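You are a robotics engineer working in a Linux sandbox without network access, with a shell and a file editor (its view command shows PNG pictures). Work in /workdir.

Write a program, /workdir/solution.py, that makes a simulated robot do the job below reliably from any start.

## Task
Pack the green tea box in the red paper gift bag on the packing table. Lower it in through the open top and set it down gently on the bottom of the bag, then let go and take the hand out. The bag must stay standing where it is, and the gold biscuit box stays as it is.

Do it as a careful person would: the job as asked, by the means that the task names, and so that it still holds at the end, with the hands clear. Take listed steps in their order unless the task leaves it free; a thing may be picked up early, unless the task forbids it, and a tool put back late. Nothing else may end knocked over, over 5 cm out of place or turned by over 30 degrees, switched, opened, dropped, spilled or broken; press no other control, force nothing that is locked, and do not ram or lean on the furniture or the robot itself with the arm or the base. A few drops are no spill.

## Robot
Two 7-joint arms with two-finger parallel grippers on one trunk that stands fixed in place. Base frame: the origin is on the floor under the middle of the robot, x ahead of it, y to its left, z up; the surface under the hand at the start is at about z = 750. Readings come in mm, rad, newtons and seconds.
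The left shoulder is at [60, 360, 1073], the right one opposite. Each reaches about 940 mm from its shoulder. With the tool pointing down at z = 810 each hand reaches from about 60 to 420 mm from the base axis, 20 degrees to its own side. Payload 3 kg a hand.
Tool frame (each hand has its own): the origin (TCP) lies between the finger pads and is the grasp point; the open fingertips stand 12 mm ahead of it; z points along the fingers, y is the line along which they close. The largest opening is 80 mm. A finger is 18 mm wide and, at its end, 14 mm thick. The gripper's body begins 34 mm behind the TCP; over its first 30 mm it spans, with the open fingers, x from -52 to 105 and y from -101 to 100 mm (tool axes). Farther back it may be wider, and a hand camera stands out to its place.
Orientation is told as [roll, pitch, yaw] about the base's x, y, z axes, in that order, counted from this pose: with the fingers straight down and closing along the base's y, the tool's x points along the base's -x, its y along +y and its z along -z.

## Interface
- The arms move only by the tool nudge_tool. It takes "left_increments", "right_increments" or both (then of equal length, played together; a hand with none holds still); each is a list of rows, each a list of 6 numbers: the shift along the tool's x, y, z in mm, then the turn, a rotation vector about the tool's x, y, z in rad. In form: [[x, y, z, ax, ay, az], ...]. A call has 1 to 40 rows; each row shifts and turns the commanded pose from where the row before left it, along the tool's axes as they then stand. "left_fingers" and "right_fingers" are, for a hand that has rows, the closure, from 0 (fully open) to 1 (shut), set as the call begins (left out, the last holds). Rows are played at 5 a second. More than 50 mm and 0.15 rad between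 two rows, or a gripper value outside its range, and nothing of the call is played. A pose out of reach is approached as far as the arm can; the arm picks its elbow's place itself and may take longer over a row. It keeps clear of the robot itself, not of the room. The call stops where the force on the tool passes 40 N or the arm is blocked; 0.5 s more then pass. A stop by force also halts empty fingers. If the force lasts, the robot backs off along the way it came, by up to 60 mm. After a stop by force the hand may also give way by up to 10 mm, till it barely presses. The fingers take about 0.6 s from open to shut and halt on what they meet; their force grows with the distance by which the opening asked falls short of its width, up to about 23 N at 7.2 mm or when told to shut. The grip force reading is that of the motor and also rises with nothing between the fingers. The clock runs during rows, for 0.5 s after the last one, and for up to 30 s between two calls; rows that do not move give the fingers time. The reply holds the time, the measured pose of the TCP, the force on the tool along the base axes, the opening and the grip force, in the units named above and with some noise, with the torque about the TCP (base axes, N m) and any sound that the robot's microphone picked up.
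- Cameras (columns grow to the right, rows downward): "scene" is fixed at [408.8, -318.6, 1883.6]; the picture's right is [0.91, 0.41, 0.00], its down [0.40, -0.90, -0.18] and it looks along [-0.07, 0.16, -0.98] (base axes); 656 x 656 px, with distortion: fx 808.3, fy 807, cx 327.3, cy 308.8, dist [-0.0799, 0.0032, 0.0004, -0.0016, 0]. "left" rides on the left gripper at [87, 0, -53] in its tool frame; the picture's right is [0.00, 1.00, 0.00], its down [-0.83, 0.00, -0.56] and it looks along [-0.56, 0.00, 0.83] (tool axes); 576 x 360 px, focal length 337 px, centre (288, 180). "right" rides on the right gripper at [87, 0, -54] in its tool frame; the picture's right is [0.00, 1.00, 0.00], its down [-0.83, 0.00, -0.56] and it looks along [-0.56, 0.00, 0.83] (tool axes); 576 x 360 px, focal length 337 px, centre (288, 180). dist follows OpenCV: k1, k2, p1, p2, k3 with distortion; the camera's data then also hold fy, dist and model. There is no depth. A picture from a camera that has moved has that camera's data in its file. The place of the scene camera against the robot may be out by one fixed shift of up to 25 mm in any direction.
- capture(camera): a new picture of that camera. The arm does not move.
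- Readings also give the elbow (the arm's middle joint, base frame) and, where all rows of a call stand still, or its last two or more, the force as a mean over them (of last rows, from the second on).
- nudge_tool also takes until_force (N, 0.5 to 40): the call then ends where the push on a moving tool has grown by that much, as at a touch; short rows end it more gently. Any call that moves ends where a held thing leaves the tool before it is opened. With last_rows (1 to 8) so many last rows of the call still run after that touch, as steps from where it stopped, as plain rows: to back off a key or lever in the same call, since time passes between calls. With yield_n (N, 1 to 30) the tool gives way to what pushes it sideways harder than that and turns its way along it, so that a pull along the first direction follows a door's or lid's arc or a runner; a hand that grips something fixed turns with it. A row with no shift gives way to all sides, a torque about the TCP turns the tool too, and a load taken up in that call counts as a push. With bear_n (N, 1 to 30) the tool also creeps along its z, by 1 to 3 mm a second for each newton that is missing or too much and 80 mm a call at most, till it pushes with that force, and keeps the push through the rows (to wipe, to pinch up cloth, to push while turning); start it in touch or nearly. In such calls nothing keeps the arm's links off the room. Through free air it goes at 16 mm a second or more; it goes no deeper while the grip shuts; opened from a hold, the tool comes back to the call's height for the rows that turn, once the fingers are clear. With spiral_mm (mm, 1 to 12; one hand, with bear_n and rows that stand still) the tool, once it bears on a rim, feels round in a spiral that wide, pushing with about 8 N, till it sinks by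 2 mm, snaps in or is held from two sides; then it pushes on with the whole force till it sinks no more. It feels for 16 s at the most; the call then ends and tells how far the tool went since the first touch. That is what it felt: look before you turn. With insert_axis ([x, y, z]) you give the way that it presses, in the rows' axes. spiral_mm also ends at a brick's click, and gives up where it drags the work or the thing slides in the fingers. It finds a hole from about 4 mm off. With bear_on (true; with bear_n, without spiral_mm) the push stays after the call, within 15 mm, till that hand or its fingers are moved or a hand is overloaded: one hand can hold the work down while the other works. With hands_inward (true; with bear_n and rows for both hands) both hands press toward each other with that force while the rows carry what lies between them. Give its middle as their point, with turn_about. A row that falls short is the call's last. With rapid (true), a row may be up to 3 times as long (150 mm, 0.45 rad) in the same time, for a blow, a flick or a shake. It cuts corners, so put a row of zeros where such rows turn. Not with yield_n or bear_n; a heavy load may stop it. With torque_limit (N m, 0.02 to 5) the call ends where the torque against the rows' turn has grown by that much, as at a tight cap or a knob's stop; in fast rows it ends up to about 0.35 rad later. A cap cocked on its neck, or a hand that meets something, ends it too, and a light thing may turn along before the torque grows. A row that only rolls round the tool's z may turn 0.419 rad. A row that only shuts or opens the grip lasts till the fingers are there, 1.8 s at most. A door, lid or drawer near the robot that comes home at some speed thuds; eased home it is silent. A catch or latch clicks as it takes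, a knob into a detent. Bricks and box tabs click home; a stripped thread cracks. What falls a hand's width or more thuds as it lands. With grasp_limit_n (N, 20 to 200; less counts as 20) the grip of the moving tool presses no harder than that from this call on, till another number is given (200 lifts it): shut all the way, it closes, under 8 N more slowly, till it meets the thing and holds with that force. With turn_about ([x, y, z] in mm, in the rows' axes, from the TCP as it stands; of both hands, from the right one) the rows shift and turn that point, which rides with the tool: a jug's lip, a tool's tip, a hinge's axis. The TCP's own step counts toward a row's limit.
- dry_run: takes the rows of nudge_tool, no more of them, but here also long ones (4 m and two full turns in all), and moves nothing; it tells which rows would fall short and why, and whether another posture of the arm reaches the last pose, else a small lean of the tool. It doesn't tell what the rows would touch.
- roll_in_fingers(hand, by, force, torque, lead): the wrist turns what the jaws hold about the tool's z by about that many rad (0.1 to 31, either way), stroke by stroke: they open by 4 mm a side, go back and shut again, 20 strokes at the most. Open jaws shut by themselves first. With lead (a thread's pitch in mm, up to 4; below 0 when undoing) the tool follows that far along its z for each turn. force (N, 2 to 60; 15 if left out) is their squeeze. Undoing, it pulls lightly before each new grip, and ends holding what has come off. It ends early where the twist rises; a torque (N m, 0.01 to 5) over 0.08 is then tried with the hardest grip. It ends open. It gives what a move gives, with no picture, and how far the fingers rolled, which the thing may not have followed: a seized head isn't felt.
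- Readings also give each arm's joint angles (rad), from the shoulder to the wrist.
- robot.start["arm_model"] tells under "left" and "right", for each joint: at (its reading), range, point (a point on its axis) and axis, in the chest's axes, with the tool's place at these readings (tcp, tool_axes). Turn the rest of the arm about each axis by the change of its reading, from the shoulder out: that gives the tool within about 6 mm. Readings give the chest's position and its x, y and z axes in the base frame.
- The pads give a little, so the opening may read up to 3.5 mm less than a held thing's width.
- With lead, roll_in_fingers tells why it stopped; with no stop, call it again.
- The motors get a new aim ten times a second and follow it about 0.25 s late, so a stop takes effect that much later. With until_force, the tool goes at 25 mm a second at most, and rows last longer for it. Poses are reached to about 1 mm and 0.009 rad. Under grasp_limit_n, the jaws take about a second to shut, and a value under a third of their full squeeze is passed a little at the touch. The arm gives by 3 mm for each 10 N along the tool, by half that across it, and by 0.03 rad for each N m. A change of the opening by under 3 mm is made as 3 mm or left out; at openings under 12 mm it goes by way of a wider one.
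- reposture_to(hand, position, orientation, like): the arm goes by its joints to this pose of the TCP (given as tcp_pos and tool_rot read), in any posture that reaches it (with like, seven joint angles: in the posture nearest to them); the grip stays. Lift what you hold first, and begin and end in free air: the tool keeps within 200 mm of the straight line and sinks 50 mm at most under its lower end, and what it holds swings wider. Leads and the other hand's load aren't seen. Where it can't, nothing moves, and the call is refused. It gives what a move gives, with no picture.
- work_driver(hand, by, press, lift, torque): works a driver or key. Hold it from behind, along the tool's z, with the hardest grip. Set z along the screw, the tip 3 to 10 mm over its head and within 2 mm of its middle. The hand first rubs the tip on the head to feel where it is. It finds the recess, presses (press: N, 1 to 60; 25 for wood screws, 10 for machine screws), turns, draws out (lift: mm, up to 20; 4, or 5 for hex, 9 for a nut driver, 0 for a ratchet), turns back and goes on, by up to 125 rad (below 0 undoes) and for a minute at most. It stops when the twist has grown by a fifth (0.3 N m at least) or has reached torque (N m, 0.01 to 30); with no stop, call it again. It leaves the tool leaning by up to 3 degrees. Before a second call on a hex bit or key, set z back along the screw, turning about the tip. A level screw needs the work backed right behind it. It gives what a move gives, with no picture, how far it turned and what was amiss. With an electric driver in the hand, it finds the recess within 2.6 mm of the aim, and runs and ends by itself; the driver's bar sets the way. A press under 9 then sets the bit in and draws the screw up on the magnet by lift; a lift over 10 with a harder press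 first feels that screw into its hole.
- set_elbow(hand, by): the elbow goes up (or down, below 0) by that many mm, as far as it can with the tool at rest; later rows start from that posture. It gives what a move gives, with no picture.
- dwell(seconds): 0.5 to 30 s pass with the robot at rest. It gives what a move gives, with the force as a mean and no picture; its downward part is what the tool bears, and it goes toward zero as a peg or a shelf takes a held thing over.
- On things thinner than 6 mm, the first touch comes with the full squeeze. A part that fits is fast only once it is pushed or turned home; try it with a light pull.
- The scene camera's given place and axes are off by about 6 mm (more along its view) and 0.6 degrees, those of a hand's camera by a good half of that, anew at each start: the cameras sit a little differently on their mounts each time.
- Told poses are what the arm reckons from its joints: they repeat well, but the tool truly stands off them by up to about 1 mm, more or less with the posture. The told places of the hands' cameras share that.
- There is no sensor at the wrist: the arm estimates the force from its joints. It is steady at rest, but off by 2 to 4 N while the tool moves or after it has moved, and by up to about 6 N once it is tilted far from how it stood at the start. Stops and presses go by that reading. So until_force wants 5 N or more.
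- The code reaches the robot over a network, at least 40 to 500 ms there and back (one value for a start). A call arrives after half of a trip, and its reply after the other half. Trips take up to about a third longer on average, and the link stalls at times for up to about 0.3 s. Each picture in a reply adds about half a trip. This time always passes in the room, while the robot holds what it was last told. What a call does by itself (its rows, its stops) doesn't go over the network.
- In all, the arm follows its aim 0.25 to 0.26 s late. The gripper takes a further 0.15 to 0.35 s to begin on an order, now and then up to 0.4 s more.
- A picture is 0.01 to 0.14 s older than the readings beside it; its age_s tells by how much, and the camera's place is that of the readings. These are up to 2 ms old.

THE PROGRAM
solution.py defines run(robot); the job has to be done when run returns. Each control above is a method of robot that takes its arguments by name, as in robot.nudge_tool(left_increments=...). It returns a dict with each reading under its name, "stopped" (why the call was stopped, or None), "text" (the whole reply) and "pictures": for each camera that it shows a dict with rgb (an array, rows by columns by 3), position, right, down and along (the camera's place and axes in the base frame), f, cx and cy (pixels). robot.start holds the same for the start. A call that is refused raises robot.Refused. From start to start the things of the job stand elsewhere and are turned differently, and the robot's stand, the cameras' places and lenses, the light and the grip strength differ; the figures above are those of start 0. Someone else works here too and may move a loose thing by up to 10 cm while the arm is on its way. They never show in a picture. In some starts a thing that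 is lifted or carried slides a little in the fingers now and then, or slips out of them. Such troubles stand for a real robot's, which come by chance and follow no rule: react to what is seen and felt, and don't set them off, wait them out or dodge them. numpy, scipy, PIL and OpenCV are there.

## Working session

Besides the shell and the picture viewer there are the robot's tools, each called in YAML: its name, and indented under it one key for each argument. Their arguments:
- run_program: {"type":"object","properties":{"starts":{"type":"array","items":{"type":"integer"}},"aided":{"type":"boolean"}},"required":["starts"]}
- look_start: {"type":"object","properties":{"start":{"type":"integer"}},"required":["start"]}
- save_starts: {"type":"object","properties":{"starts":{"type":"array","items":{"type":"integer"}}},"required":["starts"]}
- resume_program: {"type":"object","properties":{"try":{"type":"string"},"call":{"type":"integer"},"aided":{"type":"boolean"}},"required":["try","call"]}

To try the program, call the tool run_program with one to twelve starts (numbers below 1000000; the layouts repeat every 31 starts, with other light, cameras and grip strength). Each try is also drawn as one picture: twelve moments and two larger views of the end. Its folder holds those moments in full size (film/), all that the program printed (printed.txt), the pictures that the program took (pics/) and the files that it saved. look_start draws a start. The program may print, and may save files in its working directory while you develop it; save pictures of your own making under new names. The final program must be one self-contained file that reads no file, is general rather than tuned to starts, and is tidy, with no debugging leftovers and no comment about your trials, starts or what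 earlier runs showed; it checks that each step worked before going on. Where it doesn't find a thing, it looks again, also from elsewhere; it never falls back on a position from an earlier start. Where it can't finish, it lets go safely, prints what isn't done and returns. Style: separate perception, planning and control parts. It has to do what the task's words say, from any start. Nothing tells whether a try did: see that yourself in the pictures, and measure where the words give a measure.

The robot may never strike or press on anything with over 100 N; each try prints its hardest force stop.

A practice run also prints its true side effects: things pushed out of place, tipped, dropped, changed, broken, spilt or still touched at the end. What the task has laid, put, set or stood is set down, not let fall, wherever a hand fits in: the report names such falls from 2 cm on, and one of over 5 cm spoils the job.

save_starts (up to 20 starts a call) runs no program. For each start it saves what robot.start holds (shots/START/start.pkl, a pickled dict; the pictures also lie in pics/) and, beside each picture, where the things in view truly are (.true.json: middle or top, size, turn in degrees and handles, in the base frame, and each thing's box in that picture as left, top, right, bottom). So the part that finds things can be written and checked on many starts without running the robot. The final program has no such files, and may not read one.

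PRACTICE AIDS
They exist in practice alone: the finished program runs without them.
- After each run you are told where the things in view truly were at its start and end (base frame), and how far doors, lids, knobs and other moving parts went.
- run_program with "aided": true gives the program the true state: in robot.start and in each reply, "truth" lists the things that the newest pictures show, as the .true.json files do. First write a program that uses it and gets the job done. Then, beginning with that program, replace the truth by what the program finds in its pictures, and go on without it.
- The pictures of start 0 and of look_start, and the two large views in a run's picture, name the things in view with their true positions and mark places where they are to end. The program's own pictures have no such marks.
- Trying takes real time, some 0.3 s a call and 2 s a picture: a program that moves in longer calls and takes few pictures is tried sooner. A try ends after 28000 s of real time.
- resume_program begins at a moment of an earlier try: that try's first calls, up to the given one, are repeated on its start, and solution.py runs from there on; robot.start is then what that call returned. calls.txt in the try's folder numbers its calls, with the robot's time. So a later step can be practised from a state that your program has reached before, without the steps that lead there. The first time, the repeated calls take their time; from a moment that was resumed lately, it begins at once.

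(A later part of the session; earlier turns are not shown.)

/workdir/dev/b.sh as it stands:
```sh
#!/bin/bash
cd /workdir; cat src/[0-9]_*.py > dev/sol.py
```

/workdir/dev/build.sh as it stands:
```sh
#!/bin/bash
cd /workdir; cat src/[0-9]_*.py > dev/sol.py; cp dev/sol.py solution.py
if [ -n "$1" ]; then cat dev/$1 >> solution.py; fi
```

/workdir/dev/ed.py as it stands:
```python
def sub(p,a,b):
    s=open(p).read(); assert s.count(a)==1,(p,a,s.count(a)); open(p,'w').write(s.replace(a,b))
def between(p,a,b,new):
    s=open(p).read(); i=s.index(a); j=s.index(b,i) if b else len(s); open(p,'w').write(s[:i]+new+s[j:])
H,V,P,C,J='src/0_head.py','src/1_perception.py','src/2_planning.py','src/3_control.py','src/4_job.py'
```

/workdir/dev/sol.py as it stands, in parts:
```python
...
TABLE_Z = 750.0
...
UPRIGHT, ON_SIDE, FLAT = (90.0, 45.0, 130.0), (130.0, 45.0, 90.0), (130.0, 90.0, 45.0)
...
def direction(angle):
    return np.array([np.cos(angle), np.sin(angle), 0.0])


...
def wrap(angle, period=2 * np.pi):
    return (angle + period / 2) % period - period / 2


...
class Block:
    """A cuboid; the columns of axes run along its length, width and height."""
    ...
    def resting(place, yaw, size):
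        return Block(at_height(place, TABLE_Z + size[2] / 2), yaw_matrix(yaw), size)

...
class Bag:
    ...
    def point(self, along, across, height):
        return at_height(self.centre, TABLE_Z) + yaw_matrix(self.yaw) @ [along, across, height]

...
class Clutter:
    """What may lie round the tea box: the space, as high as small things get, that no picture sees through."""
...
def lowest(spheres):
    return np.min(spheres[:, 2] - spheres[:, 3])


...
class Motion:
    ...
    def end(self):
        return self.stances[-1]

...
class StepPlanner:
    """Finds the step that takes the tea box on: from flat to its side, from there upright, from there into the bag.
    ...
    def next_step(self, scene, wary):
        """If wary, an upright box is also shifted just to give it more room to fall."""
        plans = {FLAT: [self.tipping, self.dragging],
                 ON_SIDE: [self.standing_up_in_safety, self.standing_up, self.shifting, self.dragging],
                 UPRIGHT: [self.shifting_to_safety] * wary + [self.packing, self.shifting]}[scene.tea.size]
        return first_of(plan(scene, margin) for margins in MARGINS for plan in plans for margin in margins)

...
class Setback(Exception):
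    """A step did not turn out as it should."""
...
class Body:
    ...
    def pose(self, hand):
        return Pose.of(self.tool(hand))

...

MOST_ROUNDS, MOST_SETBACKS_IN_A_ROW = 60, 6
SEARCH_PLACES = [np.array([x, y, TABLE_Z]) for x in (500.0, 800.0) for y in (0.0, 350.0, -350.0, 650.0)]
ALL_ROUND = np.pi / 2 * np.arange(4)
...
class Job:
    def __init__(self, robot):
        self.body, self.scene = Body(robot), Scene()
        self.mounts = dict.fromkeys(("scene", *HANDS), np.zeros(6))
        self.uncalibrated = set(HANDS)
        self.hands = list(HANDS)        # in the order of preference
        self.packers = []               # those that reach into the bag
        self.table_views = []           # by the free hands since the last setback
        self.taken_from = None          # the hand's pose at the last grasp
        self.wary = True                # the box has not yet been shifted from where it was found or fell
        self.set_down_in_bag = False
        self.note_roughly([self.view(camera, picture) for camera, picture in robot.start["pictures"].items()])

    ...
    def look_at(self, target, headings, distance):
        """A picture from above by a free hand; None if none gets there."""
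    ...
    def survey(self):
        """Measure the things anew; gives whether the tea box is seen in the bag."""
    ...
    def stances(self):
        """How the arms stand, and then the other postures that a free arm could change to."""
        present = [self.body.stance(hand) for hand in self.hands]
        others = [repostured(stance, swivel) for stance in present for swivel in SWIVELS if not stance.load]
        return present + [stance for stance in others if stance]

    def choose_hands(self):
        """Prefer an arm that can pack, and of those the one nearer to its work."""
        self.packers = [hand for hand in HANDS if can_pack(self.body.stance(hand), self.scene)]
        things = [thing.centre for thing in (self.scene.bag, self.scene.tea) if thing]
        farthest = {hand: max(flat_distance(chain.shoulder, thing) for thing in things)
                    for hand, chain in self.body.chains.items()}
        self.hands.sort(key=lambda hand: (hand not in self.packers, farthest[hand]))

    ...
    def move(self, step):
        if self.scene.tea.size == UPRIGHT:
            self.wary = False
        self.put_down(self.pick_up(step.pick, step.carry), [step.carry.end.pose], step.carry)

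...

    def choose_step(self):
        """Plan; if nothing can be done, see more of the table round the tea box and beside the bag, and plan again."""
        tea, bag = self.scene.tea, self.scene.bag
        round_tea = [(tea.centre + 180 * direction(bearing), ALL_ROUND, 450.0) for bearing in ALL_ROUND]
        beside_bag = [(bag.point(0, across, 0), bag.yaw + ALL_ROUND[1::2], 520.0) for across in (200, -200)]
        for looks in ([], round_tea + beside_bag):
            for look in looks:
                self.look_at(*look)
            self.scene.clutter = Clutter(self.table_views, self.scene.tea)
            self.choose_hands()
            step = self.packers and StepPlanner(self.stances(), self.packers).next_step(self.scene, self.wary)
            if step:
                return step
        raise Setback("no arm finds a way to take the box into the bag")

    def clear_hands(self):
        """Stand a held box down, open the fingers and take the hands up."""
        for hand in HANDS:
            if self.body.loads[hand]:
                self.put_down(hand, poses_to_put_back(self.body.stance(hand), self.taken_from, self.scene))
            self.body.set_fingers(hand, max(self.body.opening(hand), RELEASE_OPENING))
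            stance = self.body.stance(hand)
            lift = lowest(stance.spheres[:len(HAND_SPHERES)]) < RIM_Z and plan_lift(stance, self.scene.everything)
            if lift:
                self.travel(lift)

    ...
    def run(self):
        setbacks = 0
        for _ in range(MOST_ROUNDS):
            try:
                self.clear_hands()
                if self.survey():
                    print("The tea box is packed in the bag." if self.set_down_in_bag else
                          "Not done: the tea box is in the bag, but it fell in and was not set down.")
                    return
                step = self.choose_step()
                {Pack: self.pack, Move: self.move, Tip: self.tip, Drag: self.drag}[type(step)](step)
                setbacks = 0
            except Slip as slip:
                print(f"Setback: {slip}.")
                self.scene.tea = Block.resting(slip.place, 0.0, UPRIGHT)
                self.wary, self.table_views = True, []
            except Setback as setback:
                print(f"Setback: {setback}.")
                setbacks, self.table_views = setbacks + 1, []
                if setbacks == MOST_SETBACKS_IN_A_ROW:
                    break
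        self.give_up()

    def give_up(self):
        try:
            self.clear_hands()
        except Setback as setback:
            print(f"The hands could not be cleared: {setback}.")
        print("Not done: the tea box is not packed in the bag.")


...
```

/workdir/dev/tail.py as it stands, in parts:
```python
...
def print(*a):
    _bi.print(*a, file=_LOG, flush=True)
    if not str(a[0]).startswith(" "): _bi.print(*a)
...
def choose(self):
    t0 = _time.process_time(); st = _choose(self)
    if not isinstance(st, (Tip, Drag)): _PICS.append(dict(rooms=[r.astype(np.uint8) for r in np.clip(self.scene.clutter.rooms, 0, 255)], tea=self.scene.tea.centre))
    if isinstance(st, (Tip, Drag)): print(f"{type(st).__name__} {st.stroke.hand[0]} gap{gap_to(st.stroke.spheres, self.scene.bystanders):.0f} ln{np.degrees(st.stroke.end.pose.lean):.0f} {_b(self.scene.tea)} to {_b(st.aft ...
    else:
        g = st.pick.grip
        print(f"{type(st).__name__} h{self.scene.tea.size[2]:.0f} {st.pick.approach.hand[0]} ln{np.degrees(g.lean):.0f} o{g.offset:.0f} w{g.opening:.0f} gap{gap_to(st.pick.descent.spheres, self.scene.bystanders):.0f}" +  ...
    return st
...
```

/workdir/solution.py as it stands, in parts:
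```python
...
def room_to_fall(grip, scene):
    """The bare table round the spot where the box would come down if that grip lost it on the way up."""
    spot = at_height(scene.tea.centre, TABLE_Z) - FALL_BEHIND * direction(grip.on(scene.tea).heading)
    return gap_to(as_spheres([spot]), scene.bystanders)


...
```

```bash
cd /workdir && python3 - <<'E'
import sys; sys.path.insert(0,'dev')
from ed import *
sub(J,"""        self.table_views = []           # by the free hands since the last setback
""","""        self.table_views = []           # by the free hands since the last setback
        self.looked_round = False       # since the last setback
""")
sub(J,"""        self.wary = True                # the box has not yet been shifted from where it was found or fell
""","""        self.shifts = 0                 # of the upright box since it last slipped
""")
sub(J,"""        if self.scene.tea.size == UPRIGHT:
            self.wary = False
""","""        self.shifts += self.scene.tea.size == UPRIGHT
""")
between(J,"    def choose_step(self):","    def clear_hands(",'''    def choose_step(self):
        """See the table round the tea box and plan; if nothing can be done, see more of it and plan again."""
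        tea, bag = self.scene.tea, self.scene.bag
        round_tea = [(tea.centre + 220 * direction(bearing), ALL_ROUND, 480.0) for bearing in ALL_ROUND]
        beside_bag = [(bag.point(0, across, 0), bag.yaw + ALL_ROUND[1::2], 520.0) for across in (200, -200)]
        stages = ([], round_tea + beside_bag) if self.looked_round else (round_tea, beside_bag)
        self.looked_round = True
        for looks in stages:
            for look in looks:
                self.look_at(*look)
            self.scene.clutter = Clutter(self.table_views, self.scene.tea)
            self.choose_hands()
            planner = StepPlanner(self.stances(), self.packers)
            step = self.packers and planner.next_step(self.scene, wary=self.shifts < MOST_SHIFTS_FOR_ROOM)
            if step:
                return step
        raise Setback("no arm finds a way to take the box into the bag")

''')
sub(J,"MOST_ROUNDS, MOST_SETBACKS_IN_A_ROW = 60, 6","MOST_ROUNDS, MOST_SETBACKS_IN_A_ROW, MOST_SHIFTS_FOR_ROOM = 80, 6, 2")
between(J,"                setbacks = 0\n            except Slip","        self.give_up()\n",'''                setbacks = 0
            except Setback as setback:
                print(f"Setback: {setback}.")
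                self.table_views, self.looked_round = [], False
                if isinstance(setback, Slip):
                    self.scene.tea, self.shifts = Block.resting(setback.place, 0.0, UPRIGHT), 0
                else:
                    setbacks += 1
                if setbacks == MOST_SETBACKS_IN_A_ROW:
                    break
''')
T='dev/tail.py'
sub(T,'''f" room{room_to_fall(g, self.scene):.0f}") + f" wary{self.wary}''','''f" risk{st.risk:.2f}") + f" shifts{self.shifts}''')
sub(T,'''(f" to {st.carry.end.pose.point[:2]}" if''','''(f" to {st.carry.end.pose.point[:2]} hd{np.degrees(wrap(st.carry.end.pose.heading)):.0f} up{lowest(st.carry.stances[len(st.carry.stances) // 2].spheres) - TABLE_Z:.0f}" if''')
sub(T,"tea=self.scene.tea.centre))","tea=self.scene.tea.centre, scene={k: getattr(self.scene, k) and vars(getattr(self.scene, k)) for k in ('bag', 'tea', 'gold')}, state={k: v for k, v in self.body.readings.items() if k not in ('pictures', 'text', 'truth')}, end=(st.carry if isinstance(st, Move) else st.lift).end.pose.point, hd=(st.carry if isinstance(st, Move) else st.lift).end.pose.heading))")
E
cp dev/tail.py dev/tail_plan.py; cat >> dev/tail_plan.py <<'E'
def run(robot):
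    try:
        job = Job(robot); job.clear_hands(); job.survey(); job.choose_step()
    finally: _pickle.dump(_PICS, open("pics.pkl", "wb"))
E
bash dev/b.sh; bash dev/build.sh tail_plan.py; python3 -c "import ast;ast.parse(open('solution.py').read())"; awk 'length>120' dev/sol.py
```

```text
FALL_SPOTS = np.array(list(product((-25, -110, -110), (-125, -60, 0, 60, 125), (0,))), float)   # ahead of the TCP, aside
        """The upright box at places from which packing costs less than that risk, the shift included; the best first."""
```

run_program:
  starts: [0,3,7,9,13,27,28,29]

```text
start 0: the program ran to its end; ended at 32 s after 16 calls; force stops 0; side effects: none; picture: runs/054_start0/film.png
truly, at the start (base frame, mm): tea box middle [333.0, -70.0, 815.0], turned -90.0 degrees; red gift bag middle [501.0, -350.0, 883.0]; red cord middle [437.0, -346.0, 1009.0]
truly, at the end (base frame, mm): tea box middle [333.0, -70.0, 815.0], turned -90.0 degrees; red gift bag middle [501.0, -350.0, 883.0]; red cord middle [437.0, -346.0, 1009.0]
Move h130 r ln0 o0 w70 gap44 to [400.  30.] hd-180 up20 shifts0 views9 cpu10

start 3: the program ran to its end; ended at 40 s after 14 calls; force stops 0; side effects: none; picture: runs/054_start3/film.png
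truly, at the start (base frame, mm): tea box middle [629.0, 339.0, 815.0], turned -142.0 degrees; red gift bag middle [501.0, -50.0, 883.0]; red cord middle [437.0, -46.0, 1009.0]
truly, at the end (base frame, mm): tea box middle [629.0, 339.0, 815.0], turned -142.0 degrees; red gift bag middle [501.0, -50.0, 883.0]; red cord middle [437.0, -46.0, 1009.0]; red cord middle [582.0, -55.0, 928.0]; biscuit box middle [738.0, 230.0, 815.0], turned -90.0 degrees
Move h130 l ln0 o0 w70 gap34 to [730. 360.] hd158 up20 shifts0 views8 cpu11

start 7: the program ran to its end; ended at 39 s after 15 calls; force stops 0; side effects: none; picture: runs/054_start7/film.png
truly, at the start (base frame, mm): tea box middle [378.0, 330.0, 815.0], turned -90.0 degrees; red gift bag middle [501.0, 50.0, 883.0]; red cord middle [437.0, 54.0, 1009.0]
truly, at the end (base frame, mm): tea box middle [378.0, 330.0, 815.0], turned -90.0 degrees; red gift bag middle [501.0, 50.0, 883.0]; red cord middle [437.0, 54.0, 1009.0]
Move h130 l ln0 o-18 w70 gap15 to [382. 540.] hd-180 up20 shifts0 views9 cpu16

start 9: the program ran to its end; ended at 46 s after 17 calls; force stops 0; side effects: none; picture: runs/054_start9/film.png
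truly, at the start (base frame, mm): tea box middle [638.0, 140.0, 815.0], turned -45.0 degrees; red gift bag middle [501.0, -400.0, 883.0]; red cord middle [437.0, -396.0, 1009.0]
truly, at the end (base frame, mm): tea box middle [638.0, 140.0, 815.0], turned -45.0 degrees; red gift bag middle [501.0, -400.0, 883.0]; biscuit box middle [650.0, -55.0, 815.0], turned -90.0 degrees; red cord middle [437.0, -396.0, 1009.0]; red cord middle [582.0, -405.0, 928.0]
Move h130 r ln0 o0 w70 gap87 to [400. 210.] hd-165 up50 shifts0 views9 cpu10

start 13: the program ran to its end; ended at 34 s after 14 calls; force stops 0; side effects: none; picture: runs/054_start13/film.png
truly, at the start (base frame, mm): tea box middle [634.0, 85.0, 815.0], turned -143.0 degrees; red gift bag middle [501.0, -300.0, 883.0]; red cord middle [437.0, -296.0, 1009.0]
truly, at the end (base frame, mm): tea box middle [634.0, 85.0, 815.0], turned -143.0 degrees; red gift bag middle [501.0, -300.0, 883.0]; red cord middle [437.0, -296.0, 1009.0]; red cord middle [582.0, -305.0, 928.0]; biscuit box middle [650.0, -54.0, 815.0], turned -90.0 degrees
Pack h130 r ln22 o28 w70 gap34 risk0.09 shifts0 views8 cpu2

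start 27: the program ran to its end; ended at 32 s after 16 calls; force stops 0; side effects: none; picture: runs/054_start27/film.png
truly, at the start (base frame, mm): tea box middle [314.0, -120.0, 815.0], turned -90.0 degrees; red gift bag middle [501.0, -400.0, 883.0]; red cord middle [437.0, -396.0, 1009.0]
truly, at the end (base frame, mm): tea box middle [314.0, -120.0, 815.0], turned -90.0 degrees; red gift bag middle [501.0, -400.0, 883.0]; red cord middle [437.0, -396.0, 1009.0]
Move h130 r ln0 o0 w70 gap43 to [400. 210.] hd180 up20 shifts0 views9 cpu10

start 28: the program ran to its end; ended at 35 s after 15 calls; force stops 0; side effects: none; picture: runs/054_start28/film.png
truly, at the start (base frame, mm): tea box middle [538.0, 642.0, 815.0], turned -83.0 degrees; red gift bag middle [501.0, 250.0, 883.0]; red cord middle [437.0, 254.0, 1009.0]; red cord middle [582.0, 245.0, 928.0]
truly, at the end (base frame, mm): tea box middle [538.0, 642.0, 815.0], turned -83.0 degrees; red gift bag middle [501.0, 250.0, 883.0]; red cord middle [437.0, 254.0, 1009.0]; biscuit box middle [514.0, 530.0, 815.0], turned -90.0 degrees
Move h130 l ln0 o0 w70 gap35 to [670. 660.] hd67 up20 shifts0 views9 cpu11

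start 29: the program ran to its end; ended at 35 s after 14 calls; force stops 0; side effects: none; picture: runs/054_start29/film.png
truly, at the start (base frame, mm): tea box middle [593.0, -32.0, 815.0], turned 65.0 degrees; red gift bag middle [501.0, -350.0, 883.0]; red cord middle [437.0, -346.0, 1009.0]; red cord middle [582.0, -355.0, 928.0]
truly, at the end (base frame, mm): tea box middle [593.0, -32.0, 815.0], turned 65.0 degrees; red gift bag middle [501.0, -350.0, 883.0]; red cord middle [437.0, -346.0, 1009.0]; red cord middle [582.0, -355.0, 928.0]; biscuit box middle [496.0, -70.0, 815.0], turned -90.0 degrees
Move h130 r ln0 o0 w70 gap27 to [640.  -0.] hd-175 up20 shifts0 views8 cpu8
```

```bash
cd /workdir; ls; ls dev; wc -l src/*; cat dev/build.sh dev/b.sh dev/r2.sh dev/many.sh; awk 'length>120{print FILENAME": "FNR}' src/*.py
```

```text
dev
pics
runs
shots
solution.py
src
start0
b.sh
build.sh
cases.py
col.py
cord.py
e_wrap.py
ed.py
fake.py
fing.py
fing2.py
fing3.py
lay.py
lay_0.pkl
lay_1.pkl
lay_10.pkl
lay_11.pkl
lay_12.pkl
lay_13.pkl
lay_14.pkl
lay_15.pkl
lay_16.pkl
lay_17.pkl
lay_18.pkl
lay_19.pkl
lay_2.pkl
lay_20.pkl
lay_21.pkl
lay_22.pkl
lay_23.pkl
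lay_24.pkl
lay_25.pkl
lay_26.pkl
lay_27.pkl
lay_28.pkl
lay_29.pkl
lay_3.pkl
lay_30.pkl
lay_31.pkl
lay_32.pkl
lay_33.pkl
lay_34.pkl
lay_35.pkl
lay_36.pkl
lay_37.pkl
lay_38.pkl
lay_39.pkl
lay_4.pkl
lay_5.pkl
lay_6.pkl
lay_7.pkl
lay_8.pkl
lay_9.pkl
lg.sh
lib0.py
m.png
m2.png
m_left.png
m_right.png
m_scene.png
many.sh
mont.py
ov.py
ov2.py
ov3.py
ovh.py
par.sh
r2.sh
risk.py
riskmap.py
sheet.py
slips.py
sol.py
sol_a.py
sol_b.py
sol_base.py
sol_c.py
sol_v10.py
sol_v8_tested.py
solution_final_v11.py
solution_final_v12.py
src_v1
src_v10
src_v11
src_v12
src_v2
src_v3
src_v4
src_v5
src_v6
src_v7
src_v8
src_v9
story.py
t_back.py
t_bagtrack.py
t_box.py
t_cl.py
t_clut.py
t_dbg.py
t_fall.py
t_fit.py
t_flat.py
t_gap.py
t_gl.py
t_gloss.py
t_green.py
t_held.py
t_hov.py
t_l1.py
t_margin.py
t_mc.py
t_pk.py
t_plan.py
t_prof.py
t_re.py
t_rim.py
t_rough.py
t_start.py
t_top.py
t_way.py
t_why.py
tail.py
tail_drag.py
tail_drop.py
tail_flat.py
tail_plan.py
tail_shelf.py
tail_slip.py
tail_x.py
tr.py
tri.py
  195 src/0_head.py
  406 src/1_perception.py
  779 src/2_planning.py
  134 src/3_control.py
  353 src/4_job.py
 1867 total
#!/bin/bash
cd /workdir; cat src/[0-9]_*.py > dev/sol.py; cp dev/sol.py solution.py
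if [ -n "$1" ]; then cat dev/$1 >> solution.py; fi
#!/bin/bash
cd /workdir; cat src/[0-9]_*.py > dev/sol.py
#!/bin/bash
cd /workdir; export OMP_NUM_THREADS=1 OPENBLAS_NUM_THREADS=1
timeout 570 python3 dev/risk.py 0-16 > /tmp/a.txt 2>&1 &
timeout 570 python3 dev/risk.py 16-31 > /tmp/b.txt 2>&1; wait
cat /tmp/a.txt /tmp/b.txt | sed 's/ h130//; s/Pack \(.\) ln22 o28/Pack \1/' | cut -c1-200
#!/bin/bash
# many.sh "seed size" ... : all layouts for each, two at a time; results in /tmp/many_*.txt
cd /workdir; export OMP_NUM_THREADS=1 OPENBLAS_NUM_THREADS=1
[ "$1" = n ] && { shift; python3 dev/fake.py 0-31 | cut -c1-200; }
printf '%s\n' "$@" | xargs -P 2 -I{} bash -c 'timeout 1500 python3 dev/fake.py 0-31 {} > "/tmp/many_$(echo {} | tr -d " ").txt" 2>&1'
for a in "$@"; do f="/tmp/many_$(echo $a | tr -d ' ').txt"; echo "== $a: $(grep -c 'OK [0-9]*s' $f) OK"; grep 'Setback\|Not done\|Error\| [0-9][0-9][0-9]s$' $f | cut -c1-420; done
src/2_planning.py: 25
src/2_planning.py: 673
```

```bash
cd /workdir; cat src/0_head.py; cat src/2_planning.py
```

```text
"""Pack the green tea box in the red paper gift bag.

The hand with its camera is as wide as the bag's mouth, and the bag is deeper than the hand is long.
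So the box is gripped near one upper corner with the hand leaning towards its camera: the lean keeps
the forearm above the rim and lets the hand enter one side after the other. It goes in beside the
cord handle, which hangs into the middle of the bag.

Lengths are in mm, angles in rad, places in the base frame. The parts: shapes, perception, planning,
control, and the job itself.
"""
from copy import copy
from dataclasses import dataclass, replace
from functools import cached_property
from itertools import accumulate, islice, product, tee

import cv2
import numpy as np
from scipy.ndimage import map_coordinates
from scipy.optimize import least_squares
from scipy.spatial.distance import cdist
from scipy.spatial.transform import Rotation

# ======================================================================================================
# Shapes
# ======================================================================================================

HANDS = ("left", "right")
UP = np.array([0.0, 0.0, 1.0])
TABLE_Z = 750.0
RIM_Z = TABLE_Z + 296.0     # where the pale lining meets the red edge
BAG_SIZE = (368.0, 166.0, 305.0)

# Length, width and height of a box as it stands upright, lies on its narrow side or lies flat.
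UPRIGHT, ON_SIDE, FLAT = (90.0, 45.0, 130.0), (130.0, 45.0, 90.0), (130.0, 90.0, 45.0)

# The rim from above, anticlockwise: x along the bag, y away from the robot. The ends are folded in.
HALF_RIM = np.array([[0, -73], [75, -70], [150, -68], [182, -69.5], [171.5, -35], [161, 0], [171.5, 35],
                     [182, 68.5], [150, 69.5], [75, 76], [0, 80.5]])
RIM_OUTLINE = np.vstack([HALF_RIM, HALF_RIM[-2:0:-1] * [-1, 1]])


def direction(angle):
    return np.array([np.cos(angle), np.sin(angle), 0.0])


def yaw_matrix(angle):
    cos, sin = np.cos(angle), np.sin(angle)
    return np.array([[cos, -sin, 0.0], [sin, cos, 0.0], [0.0, 0.0, 1.0]])


def turn_matrix(vector):
    return cv2.Rodrigues(np.asarray(vector, float))[0]


def turn_vector(matrix):
    return Rotation.from_matrix(matrix).as_rotvec()


def azimuth(vector):
    return float(np.arctan2(vector[1], vector[0]))


def wrap(angle, period=2 * np.pi):
    return (angle + period / 2) % period - period / 2


def at_height(point, z):
    return np.array([point[0], point[1], z], float)


def flat_distance(a, b):
    return float(np.hypot(a[0] - b[0], a[1] - b[1]))


@dataclass(frozen=True, eq=False)
class Frame:
    """A measured tool pose; the columns of axes are the tool's x, y and z."""
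    point: np.ndarray
    axes: np.ndarray


@dataclass(frozen=True, eq=False)
class Pose:
    """A tool pose, told by how it differs from one with the fingers straight down.

    heading is the azimuth of the side that carries the camera; lean tilts the wrist to that side, and
    roll tilts it to the right of that.
    """
    point: np.ndarray
    heading: float
    lean: float
    roll: float = 0.0

    @cached_property
    def axes(self):
        return yaw_matrix(self.heading) @ turn_matrix([0, self.lean, 0]) @ turn_matrix([np.pi + self.roll, 0, 0])

    @staticmethod
    def of(frame):
        heading, lean, roll = Rotation.from_matrix(frame.axes).as_euler("ZYX")
        return Pose(frame.point, heading, lean, wrap(roll - np.pi))

    def shifted(self, shift):
        return replace(self, point=self.point + shift)

    def raised_to(self, z):
        return replace(self, point=at_height(self.point, z))

    def backed(self, distance):
        return self.shifted(-distance * self.axes[:, 2])

    def going_with(self, box, moved):
        """The pose that is to the moved box what this one is to the box."""
        turn = wrap(moved.yaw - box.yaw, np.pi)
        point = moved.centre + yaw_matrix(turn) @ (self.point - box.centre)
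        return replace(self, point=point, heading=self.heading + turn)

    def towards(self, goal, share, swing):
        """That share of the way to the goal, on which the heading turns by swing in all."""
        return Pose(self.point + share * (goal.point - self.point), self.heading + share * swing,
                    self.lean + share * (goal.lean - self.lean), self.roll + share * (goal.roll - self.roll))

    def steps_to(self, goal, shift, turn):
        """Even steps to the goal, none longer than shift and turn; the heading takes the short way."""
        swing = wrap(goal.heading - self.heading)
        angle = np.linalg.norm([swing, goal.lean - self.lean, goal.roll - self.roll])
        count = max(1, int(np.ceil(max(np.linalg.norm(goal.point - self.point) / shift, angle / turn))))
        return [self.towards(goal, share, swing) for share in np.arange(1, count + 1) / count]


@dataclass(frozen=True, eq=False)
class Block:
    """A cuboid; the columns of axes run along its length, width and height."""
    centre: np.ndarray
    axes: np.ndarray
    size: tuple

    SIGNS = np.array(list(product((-0.5, 0.5), repeat=3)))

    @staticmethod
    def resting(place, yaw, size):
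        return Block(at_height(place, TABLE_Z + size[2] / 2), yaw_matrix(yaw), size)

    @property
    def yaw(self):
        return azimuth(self.axes[:, 0])

    @property
    def corners(self):
        return self.centre + (self.SIGNS * self.size) @ self.axes.T

    def distance(self, points):
        """Signed distance of points from the surface."""
        beyond = np.abs((points - self.centre) @ self.axes) - np.array(self.size) / 2
        return np.linalg.norm(np.maximum(beyond, 0), axis=-1) + np.minimum(beyond.max(axis=-1), 0)

    def seen_from(self, tool):
        """The same cuboid in the frame of a tool."""
        return Block((self.centre - tool.point) @ tool.axes, tool.axes.T @ self.axes, self.size)

    def carried_by(self, tool):
        """The inverse of seen_from."""
        return Block(tool.point + tool.axes @ self.centre, tool.axes @ self.axes, self.size)


@dataclass(frozen=True, eq=False)
class Bag:
    """The standing bag: the middle of its rim and the direction of its length."""
    centre: np.ndarray
    yaw: float

    def point(self, along, across, height):
        return at_height(self.centre, TABLE_Z) + yaw_matrix(self.yaw) @ [along, across, height]

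    @property
    def rim(self):
        return self.centre + RIM_OUTLINE @ yaw_matrix(self.yaw)[:, :2].T

    @property
    def rim_points(self):
        return np.linspace(self.rim, np.roll(self.rim, -1, axis=0), 8, endpoint=False).reshape(-1, 3)

    @property
    def block(self):
        return Block.resting(self.centre, self.yaw, BAG_SIZE)

    def holds(self, box):
        return self.block.distance(box.centre) < -20.0


def displacement(thing, other, radius):
    """How far the ends of a box or bag of that half length lie from those of the other."""
    return flat_distance(thing.centre, other.centre) + radius * abs(wrap(thing.yaw - other.yaw, np.pi))


# ======================================================================================================
# Planning
# ======================================================================================================

FULL_OPENING = 80.0
CAMERA_IN_TOOL = np.array([87.0, 0.0, -54.0])
CAMERA_SLANT = np.radians(34.2)     # between the hand camera's view and the fingers
LOOK_AHEAD = np.radians(8.5)        # the middle of the picture's free part lies this far above its centre
TRAVEL_Z = RIM_Z + 45.0             # the lowest point of hand and load stays above this on the way
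FLOORS = (TABLE_Z + 20.0, TABLE_Z + 50.0, TABLE_Z + 150.0, TRAVEL_Z)    # a load goes no higher than it has to
SLIDE_FLOOR = TABLE_Z + 35.0        # lower down, a load that has slid in the fingers may meet the table
PARKING_Z, PARKING_RADIUS = RIM_Z + 280.0, 320.0        # of an idle hand, from its shoulder
PILLAR_SIZE = (150.0, 150.0, 480.0)                     # what of an arm stays round its shoulder in any posture
SWIVELS = (0.0, 0.5, -0.5)          # turns of the upper arm that give different postures for one pose
STAND_OFF = 85.0                    # from where a grasp is checked, along the fingers
RELEASE_OPENING = 56.0
AMPLE = 12.0                        # the room left to things that are not to be touched
MARGINS = ((AMPLE, 6.0), (1.0,), (-8.0,))               # less will do where things stand too close for more

PACKING_LEAN = np.radians(22.0)
PACKING_OFFSET, PACKING_DEPTH = 28.0, 9.0     # the grip's place: behind the box's middle, below its top
ENTRY_ALONG = 56.0                            # the hand passes between the cord handle and the bag's end

# A box that is lost on the way comes down about where the leaning fingers point, and may tumble on to either side.
FALL_SPOTS = np.array(list(product((-25, -110, -110), (-125, -60, 0, 60, 125), (0,))), float)   # ahead of the TCP, aside
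FALL_WAYS = (0.0, 0.0, 70.0, 140.0)           # how far the hand may have gone towards the bag by then

# What it costs, in terms of that risk, to shift the box first: as such, for each mm, and over something low.
SHIFT_COST, SHIFT_COST_PER_MM, HOP_COST = 0.02, 1e-4, 0.05

# The way in: the TCP's place across the bag, its height, and how much of an eased lean may still be left.
# The box enters in the middle, the hand steps back to let the camera in, then forward for its rear housing.
ENTRY = ((-28, 460, 1.0), (-28, 370, 0.8), (-28, 310, 0.45), (-51, 292, 0), (-51, 268, 0), (-39, 248, 0), (-39, 225, 0),
         (-43, 180, 0))

# Tipping a flat box up: one fingertip hooks behind it while the other presses on its top. Each row holds the
# box's turn, the hook's shift outward and upward from its circle round the front edge, and the hand's roll.
HOOK = np.array([0.0, -40.0, 12.0])
HOOK_BEARING, HOOK_RADIUS, PIVOT_AHEAD = np.radians(19.8), 95.7, 50.0
TIPPING = ((0, -13, 5, -9), (0, 0, 5, -9), (0, 0, -8.5, -9), (0, 0, -8.5, -9), (12, 0, -8.5, 3), (24, 0, -8, 15),
           (36, 0, -5, 27), (48, 0, -1, 35), (60, 0, 0, 36), (72, 0, 2, 36), (86, 0, 6, 36))

# Dragging a box under the fingertips: they lean, so as to bear on it with an edge, and turn it only along a wide bend.
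FINGERTIP = np.array([9.0, 7.0, 12.0])
DRAG_OPENINGS, DRAG_BEND = (64.0, 30.0), 120.0

# Spheres (x, y, z, radius) in the tool's frame: palm, rear housing, camera, flange and wrist; then one finger.
HAND_SPHERES = np.array([*([0, y, z, 26] for y in (-76, -38, 0, 38, 76) for z in (-61, -88)),
                         [-40, 0, -65, 23], [92.5, 0, -68, 18.5], [55, 0, -85, 12],
                         [0, 70, -133, 27], [0, -70, -133, 27],
                         [0, 0, -140, 46], [0, 0, -190, 50], [0, 0, -240, 50]], float)
FINGER_SPHERES = np.array([*([x, 7, z, 7] for x in (-3, 3) for z in (4, -7)),
                           [0, 11, -19, 10], [0, 15, -31, 11]], float)
BOX_EDGES = np.array([p for p in product(np.linspace(-0.5, 0.5, 5), repeat=3) if np.sum(np.abs(p) == 0.5) > 1])


@dataclass
class Scene:
    bag: Bag = None
    tea: Block = None
    gold: Block = None
    clutter: Clutter = None

    @property
    def bystanders(self):
        """What no part of the robot may touch while it handles the tea box."""
        return [thing for thing in (self.bag and self.bag.block, self.gold, self.clutter) if thing]

    @property
    def everything(self):
        return self.bystanders + [self.tea] * bool(self.tea)


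def as_spheres(points):
    return np.column_stack([points, np.zeros(len(points))])


def edge_spheres(box):
    return as_spheres(box.centre + (BOX_EDGES * box.size) @ box.axes.T)


def hand_spheres(pose, opening):
    finger = FINGER_SPHERES + [0, opening / 2, 0, 0]
    spheres = np.vstack([HAND_SPHERES, finger, finger * [1, -1, 1, 1]])
    return np.column_stack([pose.point + spheres[:, :3] @ pose.axes.T, spheres[:, 3]])


def lowest(spheres):
    return np.min(spheres[:, 2] - spheres[:, 3])


def room_at(points, obstacles):
    return np.min([obstacle.distance(points) for obstacle in obstacles], axis=0)


def gap_to(spheres, obstacles):
    return min((np.min(obstacle.distance(spheres[:, :3]) - spheres[:, 3]) for obstacle in obstacles), default=np.inf)


def gap_between(spheres, others):
    return np.min(cdist(spheres[:, :3], others[:, :3]) - spheres[:, 3:] - others[:, 3])


def first_of(plans):
    return next(filter(None, plans), None)


# ---- One arm -----------------------------------------------------------------------------------------

class Chain:
    """The kinematics of one arm."""

    def __init__(self, hand, model, chest, joints, tool):
        self.hand, self.tool = hand, Frame(np.zeros(3), np.eye(3))
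        self.outward = 1.0 if hand == "left" else -1.0
        self.rest = np.array(model["at"], float)
        self.points = chest.point + np.array(model["point"]) @ chest.axes.T
        self.axes = np.array(model["axis"]) @ chest.axes.T
        self.axes /= np.linalg.norm(self.axes, axis=1, keepdims=True)
        self.low, self.high = (np.array(model["range"]) + [0.15, -0.15]).T
        self.middle = (self.low + self.high) / 2
        self.low[[3, 5]] = 0.62, 0.2        # a straight elbow or wrist can't follow a line
        self.pillars = [Block.resting(self.shoulder * [1, side, 1], 0.0, PILLAR_SIZE) for side in (1, -1)]
        self.twists = np.zeros((len(self.rest), 4, 4))
        self.twists[:, :3, :3] = np.cross(np.eye(3), self.axes[:, None])
        self.twists[:, :3, 3] = np.cross(self.points, self.axes)
        moved = self.forward(joints)[2]
        self.tool = Frame((tool.point - moved.point) @ moved.axes, moved.axes.T @ tool.axes)
        points, _, stretched = self.forward(np.where(np.arange(len(joints)) == 3, self.low, joints))
        self.span = np.linalg.norm(points[5] - self.shoulder)
        self.wrist = (points[5] - stretched.point) @ stretched.axes

    @property
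    def shoulder(self):
        return self.points[0]

    def forward(self, joints):
        """The points and axes of the joints, and the tool's frame."""
        angles = (joints - self.rest)[:, None, None]
        turns = np.eye(4) + np.sin(angles) * self.twists + (1 - np.cos(angles)) * (self.twists @ self.twists)
        links = np.array(list(accumulate(turns, np.matmul)))
        turned, shifts = links[:, :3, :3], links[:, :3, 3]
        return ((turned @ self.points[..., None])[..., 0] + shifts, (turned @ self.axes[..., None])[..., 0],
                Frame(turned[-1] @ self.tool.point + shifts[-1], turned[-1] @ self.tool.axes))

    def is_too_far(self, pose):
        """Whether the wrist would have to be farther from the shoulder than the arm is long."""
        x, y, z = (self.shoulder - pose.point) @ pose.axes
        return np.hypot(np.hypot(x, y) - np.hypot(*self.wrist[:2]), z - self.wrist[2]) > self.span + 3.0

    def track(self, joints, pose, length=500.0):
        """The nearest joints that give the pose, or None."""
        for _ in range(10):
            points, axes, tool = self.forward(joints)
            turn = cv2.Rodrigues(pose.axes @ tool.axes.T)[0][:, 0]
< truncated lines 351-710 >
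...e flat box, which is too wide to grip, onto its side."""
    approach: Motion
    stroke: Motion
    after: Block


@dataclass
class Drag:
    """Slide the box over the table under the fingertips."""
    approach: Motion
    stroke: Motion
    after: Block


def shifting_grips(box):
    """Grips for taking the box elsewhere as it is, the plainest first, each with the lean at which it is let go."""
    leans, offsets = (0, -20, 20, -35, 35, -50), (0, 18, -18, 35, -35)
    holds = sorted(product(leans, offsets), key=lambda hold: abs(hold[0]) + abs(hold[1]))
    return [(Grip(box.yaw + flip, np.radians(lean), offset, depth, opening), np.radians(lean))
            for (opening, depth), (lean, offset), flip in product(((70.0, 14.0), (54.0, 9.0)), holds, (0.0, np.pi))]


def standing_grips(box):
    """Grips near one end of a box on its side, each with the lean at which the box then stands upright."""
    return [(Grip(box.yaw + flip, lean, -np.sign(lean) * 45.0, 22.0, opening), lean - np.sign(lean) * np.pi / 2)
            for opening, lean, flip in product((70.0, 56.0), np.radians([-45, 35, -55, -35]), (0.0, np.pi))]


def is_in_free_line(places, scene, floor):
    """For each place, whether the box could go straight there from where it is, just above that floor."""
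    half_width = UPRIGHT[1] / 2
    lines = np.linspace(at_height(scene.tea.centre, TABLE_Z), places, 15) + (floor + half_width - TABLE_Z) * UP
    rooms = room_at(lines.reshape(-1, 3), scene.bystanders).reshape(lines.shape[:2])
    return rooms.min(axis=0) > np.minimum(rooms[0] - 5.0, half_width + AMPLE)


def tipping_way(box, outward, side):
    pivot = at_height(box.centre, TABLE_Z) + PIVOT_AHEAD * direction(outward)
    way = []
    for turn, ahead, higher, roll in TIPPING:
        bearing = HOOK_BEARING + np.radians(turn)
        hook = (pivot + (ahead - HOOK_RADIUS * np.cos(bearing)) * direction(outward)
                + (higher + HOOK_RADIUS * np.sin(bearing)) * UP)
        pose = Pose(hook, outward + side * np.pi / 2, 0.0, side * np.radians(roll))
        way.append(pose.shifted(-pose.axes @ (HOOK * [1, side, 1])))
    return way


def pressing_poses(box, opening):
    """Poses in which both fingertips touch the box's top, the most central and upright first."""
    spots = [box.axes @ [along, across, box.size[2] / 2] for along, across in product((0, 40, -40), (0, 22, -22))]
    for spot, lean, bearing in product(sorted(spots, key=np.linalg.norm), np.radians([15, -15, 30, -30, 45, -45]),
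                                       np.radians(np.arange(90, 450, 30))):
        pose = Pose(box.centre + spot, box.yaw + bearing, lean)
        tips = pose.point + np.outer([1, -1], (opening / 2 + FINGERTIP[1]) * pose.axes[:, 1])
        if np.all(box.distance(tips - 10 * UP) < -5.0):
            yield pose.shifted(-pose.axes @ (FINGERTIP * [np.sign(lean), 0, 1]))


def sliding_path(box, goal):
    turn = wrap(goal.yaw - box.yaw, np.pi)
    return [Block.resting(box.centre + share * (goal.centre - box.centre), box.yaw + share * turn, box.size)
            for share in np.linspace(0, 1, 9)]


def can_slide(box, goal, obstacles):
    """Whether the way is long enough for the turn, and leaves room or at least no less than there is."""
    if flat_distance(box.centre, goal.centre) < 20 + DRAG_BEND * abs(wrap(goal.yaw - box.yaw, np.pi)):
        return False
    gaps = (gap_to(edge_spheres(block), obstacles) for block in sliding_path(box, goal))
    needed = min(AMPLE / 2, next(gaps) - 1.0)
    return all(gap > needed for gap in gaps)


class StepPlanner:
    """Finds the step that takes the tea box on: from flat to its side, from there upright, from there into the bag.

    Where there is no room or no reach for that, the box is first shifted to a place that has both.
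    """

    def __init__(self, stances, packers):
        self.stances = stances
        self.packing_stances = [stance for stance in stances if stance.chain.hand in packers]
        self.onward_steps = {}

    def next_step(self, scene, wary):
        """If wary, an upright box is also shifted just to give it more room to fall."""
        plans = {FLAT: [self.tipping, self.dragging],
                 ON_SIDE: [self.standing_up_in_safety, self.standing_up, self.shifting, self.dragging],
                 UPRIGHT: [self.shifting_to_safety] * wary + [self.packing, self.shifting]}[scene.tea.size]
        return first_of(plan(scene, margin) for margins in MARGINS for plan in plans for margin in margins)

    def onward(self, scene):
        """The step that would take the box on from there with room to spare, or None."""
        place = (*scene.tea.centre.round(), round(wrap(scene.tea.yaw, np.pi), 2))
        if place not in self.onward_steps:
            plan = {FLAT: self.tipping, ON_SIDE: self.standing_up, UPRIGHT: self.packing}[scene.tea.size]
            self.onward_steps[place] = plan(scene, AMPLE + 5)
        return self.onward_steps[place]

    @staticmethod
    def free_places(scene, size, stances):
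        """Bare places for a box of that size within easy reach of those arms; near and roomy ones first."""
        places = level_grid(30.0, TABLE_Z).reshape(-1, 3)
        reach = cdist(places[:, :2], [stance.chain.shoulder[:2] for stance in stances])
        room = room_at(places, scene.bystanders) - np.hypot(*size[:2]) / 2
        crowding = np.interp(room, (0.0, 60.0, 130.0), (270.0, 90.0, 0.0))
        cost = np.linalg.norm(places - scene.tea.centre, axis=1) + crowding
        usable = np.any((reach > 330) & (reach < 690), axis=1) & (room > 5.0)
        return places[usable][np.argsort(cost[usable])]

    def packing_with(self, grips, scene, margin):
        for stance, grip in product(self.packing_stances, grips):
            pick = plan_pick(stance, grip, scene, margin)
            lift = pick and plan_lift(pick.loaded, scene.bystanders)
            packing = lift and plan_packing(lift.end, scene)
            if packing:
                return Pack(pick, lift, fall_risk([passing.pose for passing in packing.carry.stances], scene))
        return None

    def packing(self, scene, margin):
        """Take the box by that one of its upper corners which leaves it more room to fall."""
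        grips = packing_grips(scene.tea)
        packs = (self.packing_with(grips[corner::2], scene, margin) for corner in (0, 1))
        return min(filter(None, packs), key=lambda pack: pack.risk, default=None)

    def picks(self, grips, scene, margin):
        """The first few picks from each stance with those grips, each with its lean for letting go."""
        for stance in self.stances:
            picks = ((plan_pick(stance, grip, scene, margin), lean) for grip, lean in grips)
            yield from islice((pair for pair in picks if pair[0]), 3)

    def endings(self, loaded, lean, scene):
        """Poses at which the held box can be let go, each with the scene that it leaves; short ways first."""
        size = as_resting(loaded.load.carried_by(replace(loaded.pose, lean=lean))).size
        places = self.free_places(scene, size, self.packing_stances)[:60]
        swings = [0, 45, -45, 90, -90] + [135, -135, 170, -170] * (size != scene.tea.size)
        options = sorted(product(enumerate(places), swings), key=lambda option: option[0][0] + abs(option[1]) / 15)
        for (_, place), swing in options:
            pose = pose_to_put(loaded.load, place, loaded.pose.heading + np.radians(swing), lean)
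            after = replace(scene, tea=Block.resting(place, pose.heading, size))
            grips = packing_grips(after.tea) if size == UPRIGHT else dict(standing_grips(after.tea))
            if ((size != scene.tea.size or displacement(after.tea, scene.tea, 65.0) > 20.0)
                    and has_room_to_put(pose, loaded.load, scene.bystanders, AMPLE)
                    and any(hand_fits(grip, after, AMPLE + 5) for grip in grips)):
                yield pose, after

    def moving(self, grips, scene, margin):
        choices = ((pick, *ending) for pick, lean in self.picks(grips, scene, margin)
                   for ending in islice(self.endings(pick.loaded, lean, scene), 70))
        for floor, same_choices in zip(FLOORS, tee(choices, len(FLOORS))):
            for pick, pose, after in same_choices:
                carry = plan_put(pick.loaded, pose, scene.bystanders, AMPLE, floor)
                if carry and self.onward(after):
                    return Move(pick, carry)
        return None

    def safer_places(self, scene, most_risk):
        """The upright box at places from which packing costs less than that risk, the shift included; the best first."""
        places = self.free_places(scene, UPRIGHT, self.packing_stances)
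        places = places[is_in_free_line(places, scene, FLOORS[1])]
        hops = HOP_COST * ~is_in_free_line(places, scene, FLOORS[0])
        yaws = scene.tea.yaw + np.radians(np.arange(0, 360, 30))
        efforts = {Block.resting(place, yaw, UPRIGHT): hop + SHIFT_COST_PER_MM * flat_distance(place, scene.tea.centre)
                   for (place, hop), yaw in product(zip(places, hops), yaws)}
        rough = {box: effort + rough_fall_risk(box, scene) for box, effort in efforts.items()}
        likely = sorted((box for box in rough if rough[box] < most_risk), key=rough.get)[:400]
        packs = ((box, self.onward(replace(scene, tea=box))) for box in likely)
        costs = dict(islice(((box, efforts[box] + pack.risk) for box, pack in packs if pack), 40))
        return sorted((box for box in costs if costs[box] < most_risk), key=costs.get)

    def moving_to_safety(self, grips, scene, margin, most_risk):
        picks = list(self.picks(grips, scene, margin))
        flips = (0.0,) if scene.tea.size == UPRIGHT else (0.0, np.pi)
        for box in self.safer_places(scene, most_risk) if picks else ():
            for floor, (pick, lean), flip in product(FLOORS[:2], picks, flips):
                heading = pick.loaded.pose.heading + wrap(box.yaw - pick.loaded.pose.heading, np.pi) + flip
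                pose = pose_to_put(pick.loaded.load, box.centre, heading, lean)
                carry = plan_put(pick.loaded, pose, scene.bystanders, AMPLE, floor)
                if carry:
                    return Move(pick, carry)
        return None

    def shifting(self, scene, margin):
        return self.moving(shifting_grips(scene.tea), scene, margin)

    def shifting_to_safety(self, scene, margin):
        pack = self.packing(scene, margin)
        most_risk = pack.risk - SHIFT_COST if pack else np.inf
        return self.moving_to_safety(shifting_grips(scene.tea), scene, margin, most_risk)

    def standing_up(self, scene, margin):
        return self.moving(standing_grips(scene.tea), scene, margin)

    def standing_up_in_safety(self, scene, margin):
        return self.moving_to_safety(standing_grips(scene.tea), scene, margin, np.inf)

    def stroking(self, way, opening, scene, margin):
        """The approach to a way of the open fingers and the stroke along it, or None."""
        stances = [replace(stance, opening=opening) for stance in self.stances
                   if not any(map(stance.chain.is_too_far, way))]
        if not stances or gap_to(np.vstack([hand_spheres(pose, opening) for pose in way]), scene.bystanders) < margin:
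            return None
        for chain in dict.fromkeys(stance.chain for stance in stances):
            trial = repostured(Stance(chain, way[0], chain.rest), 0.0)
            for stance in stances if trial and follow(trial, way[1:]) else ():
                approach = stance.chain is chain and plan_travel(stance, way[0], scene.everything, margin)
                stroke = approach and plan_stroke(approach.end, way[1:], scene.bystanders, margin)
                if stroke:
                    return approach, stroke
        return None

    def tipping(self, scene, margin):
        box = scene.tea
        landings = {outward: Block.resting(box.centre + (PIVOT_AHEAD + 30) * direction(outward), box.yaw, ON_SIDE)
                    for outward in (box.yaw + np.pi / 2, box.yaw - np.pi / 2)}
        room = {outward: gap_to(edge_spheres(landed), scene.bystanders) for outward, landed in landings.items()}
        for outward, side in product(sorted(room, key=room.get, reverse=True), (1, -1)):
            way = tipping_way(box, outward, side)
            way = [way[0].shifted(STAND_OFF * UP), *way, way[-1].shifted(STAND_OFF * UP)]
            motions = room[outward] > max(margin, 1.0) and self.stroking(way, FULL_OPENING, scene, margin)
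            if motions:
                return Tip(*motions, landings[outward])
        return None

    def drag_goals(self, scene):
        """Where the box could slide: to where it can be taken on, else one slide short of that, else to more room."""
        box, obstacles, direct, indirect = scene.tea, scene.bystanders, [], []
        places = self.free_places(scene, box.size, self.stances)[:150]
        for place, turn in product(places, np.radians([0, 30, -30, 60, -60, 89])):
            goal = Block.resting(place, box.yaw + turn, box.size)
            if can_slide(box, goal, obstacles):
                direct.append(goal)
                if self.onward(replace(scene, tea=goal)):
                    yield goal
            else:
                indirect.append(goal)
        targets = list(islice((goal for goal in indirect if self.onward(replace(scene, tea=goal))), 6))
        stopovers = (goal for goal in direct if any(can_slide(goal, target, obstacles) for target in targets))
        yield from islice(stopovers, 20)
        rooms = {goal: gap_to(edge_spheres(goal), obstacles) for goal in [box] + direct}
        yield from sorted((goal for goal in direct if rooms[goal] > rooms[box] + 15), key=rooms.get, reverse=True)[:20]

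    def dragging(self, scene, margin):
        presses = ((opening, pose) for opening in DRAG_OPENINGS for pose in pressing_poses(scene.tea, opening)
                   if not all(stance.chain.is_too_far(pose) for stance in self.stances)
                   and gap_to(hand_sweep(pose, opening), scene.bystanders) > margin)
        presses = list(islice(presses, 80))
        for goal in islice(self.drag_goals(scene), 40) if presses else ():
            for opening, pose in presses:
                way = [pose.going_with(scene.tea, box) for box in sliding_path(scene.tea, goal)]
                way = [pose.backed(STAND_OFF), *way, way[-1].shifted(STAND_OFF * UP)]
                motions = self.stroking(way, opening, scene, margin)
                if motions:
                    return Drag(*motions, goal)
        return None


def poses_to_put_back(stance, taken_from, scene):
    """Where a held box can be let go: where it came from, or else at the nearest free places."""
    yield taken_from
    endings = StepPlanner([stance], [stance.chain.hand]).endings(stance, level_lean(taken_from, stance.load), scene)
    yield from (pose for pose, _ in islice(endings, 20))
```

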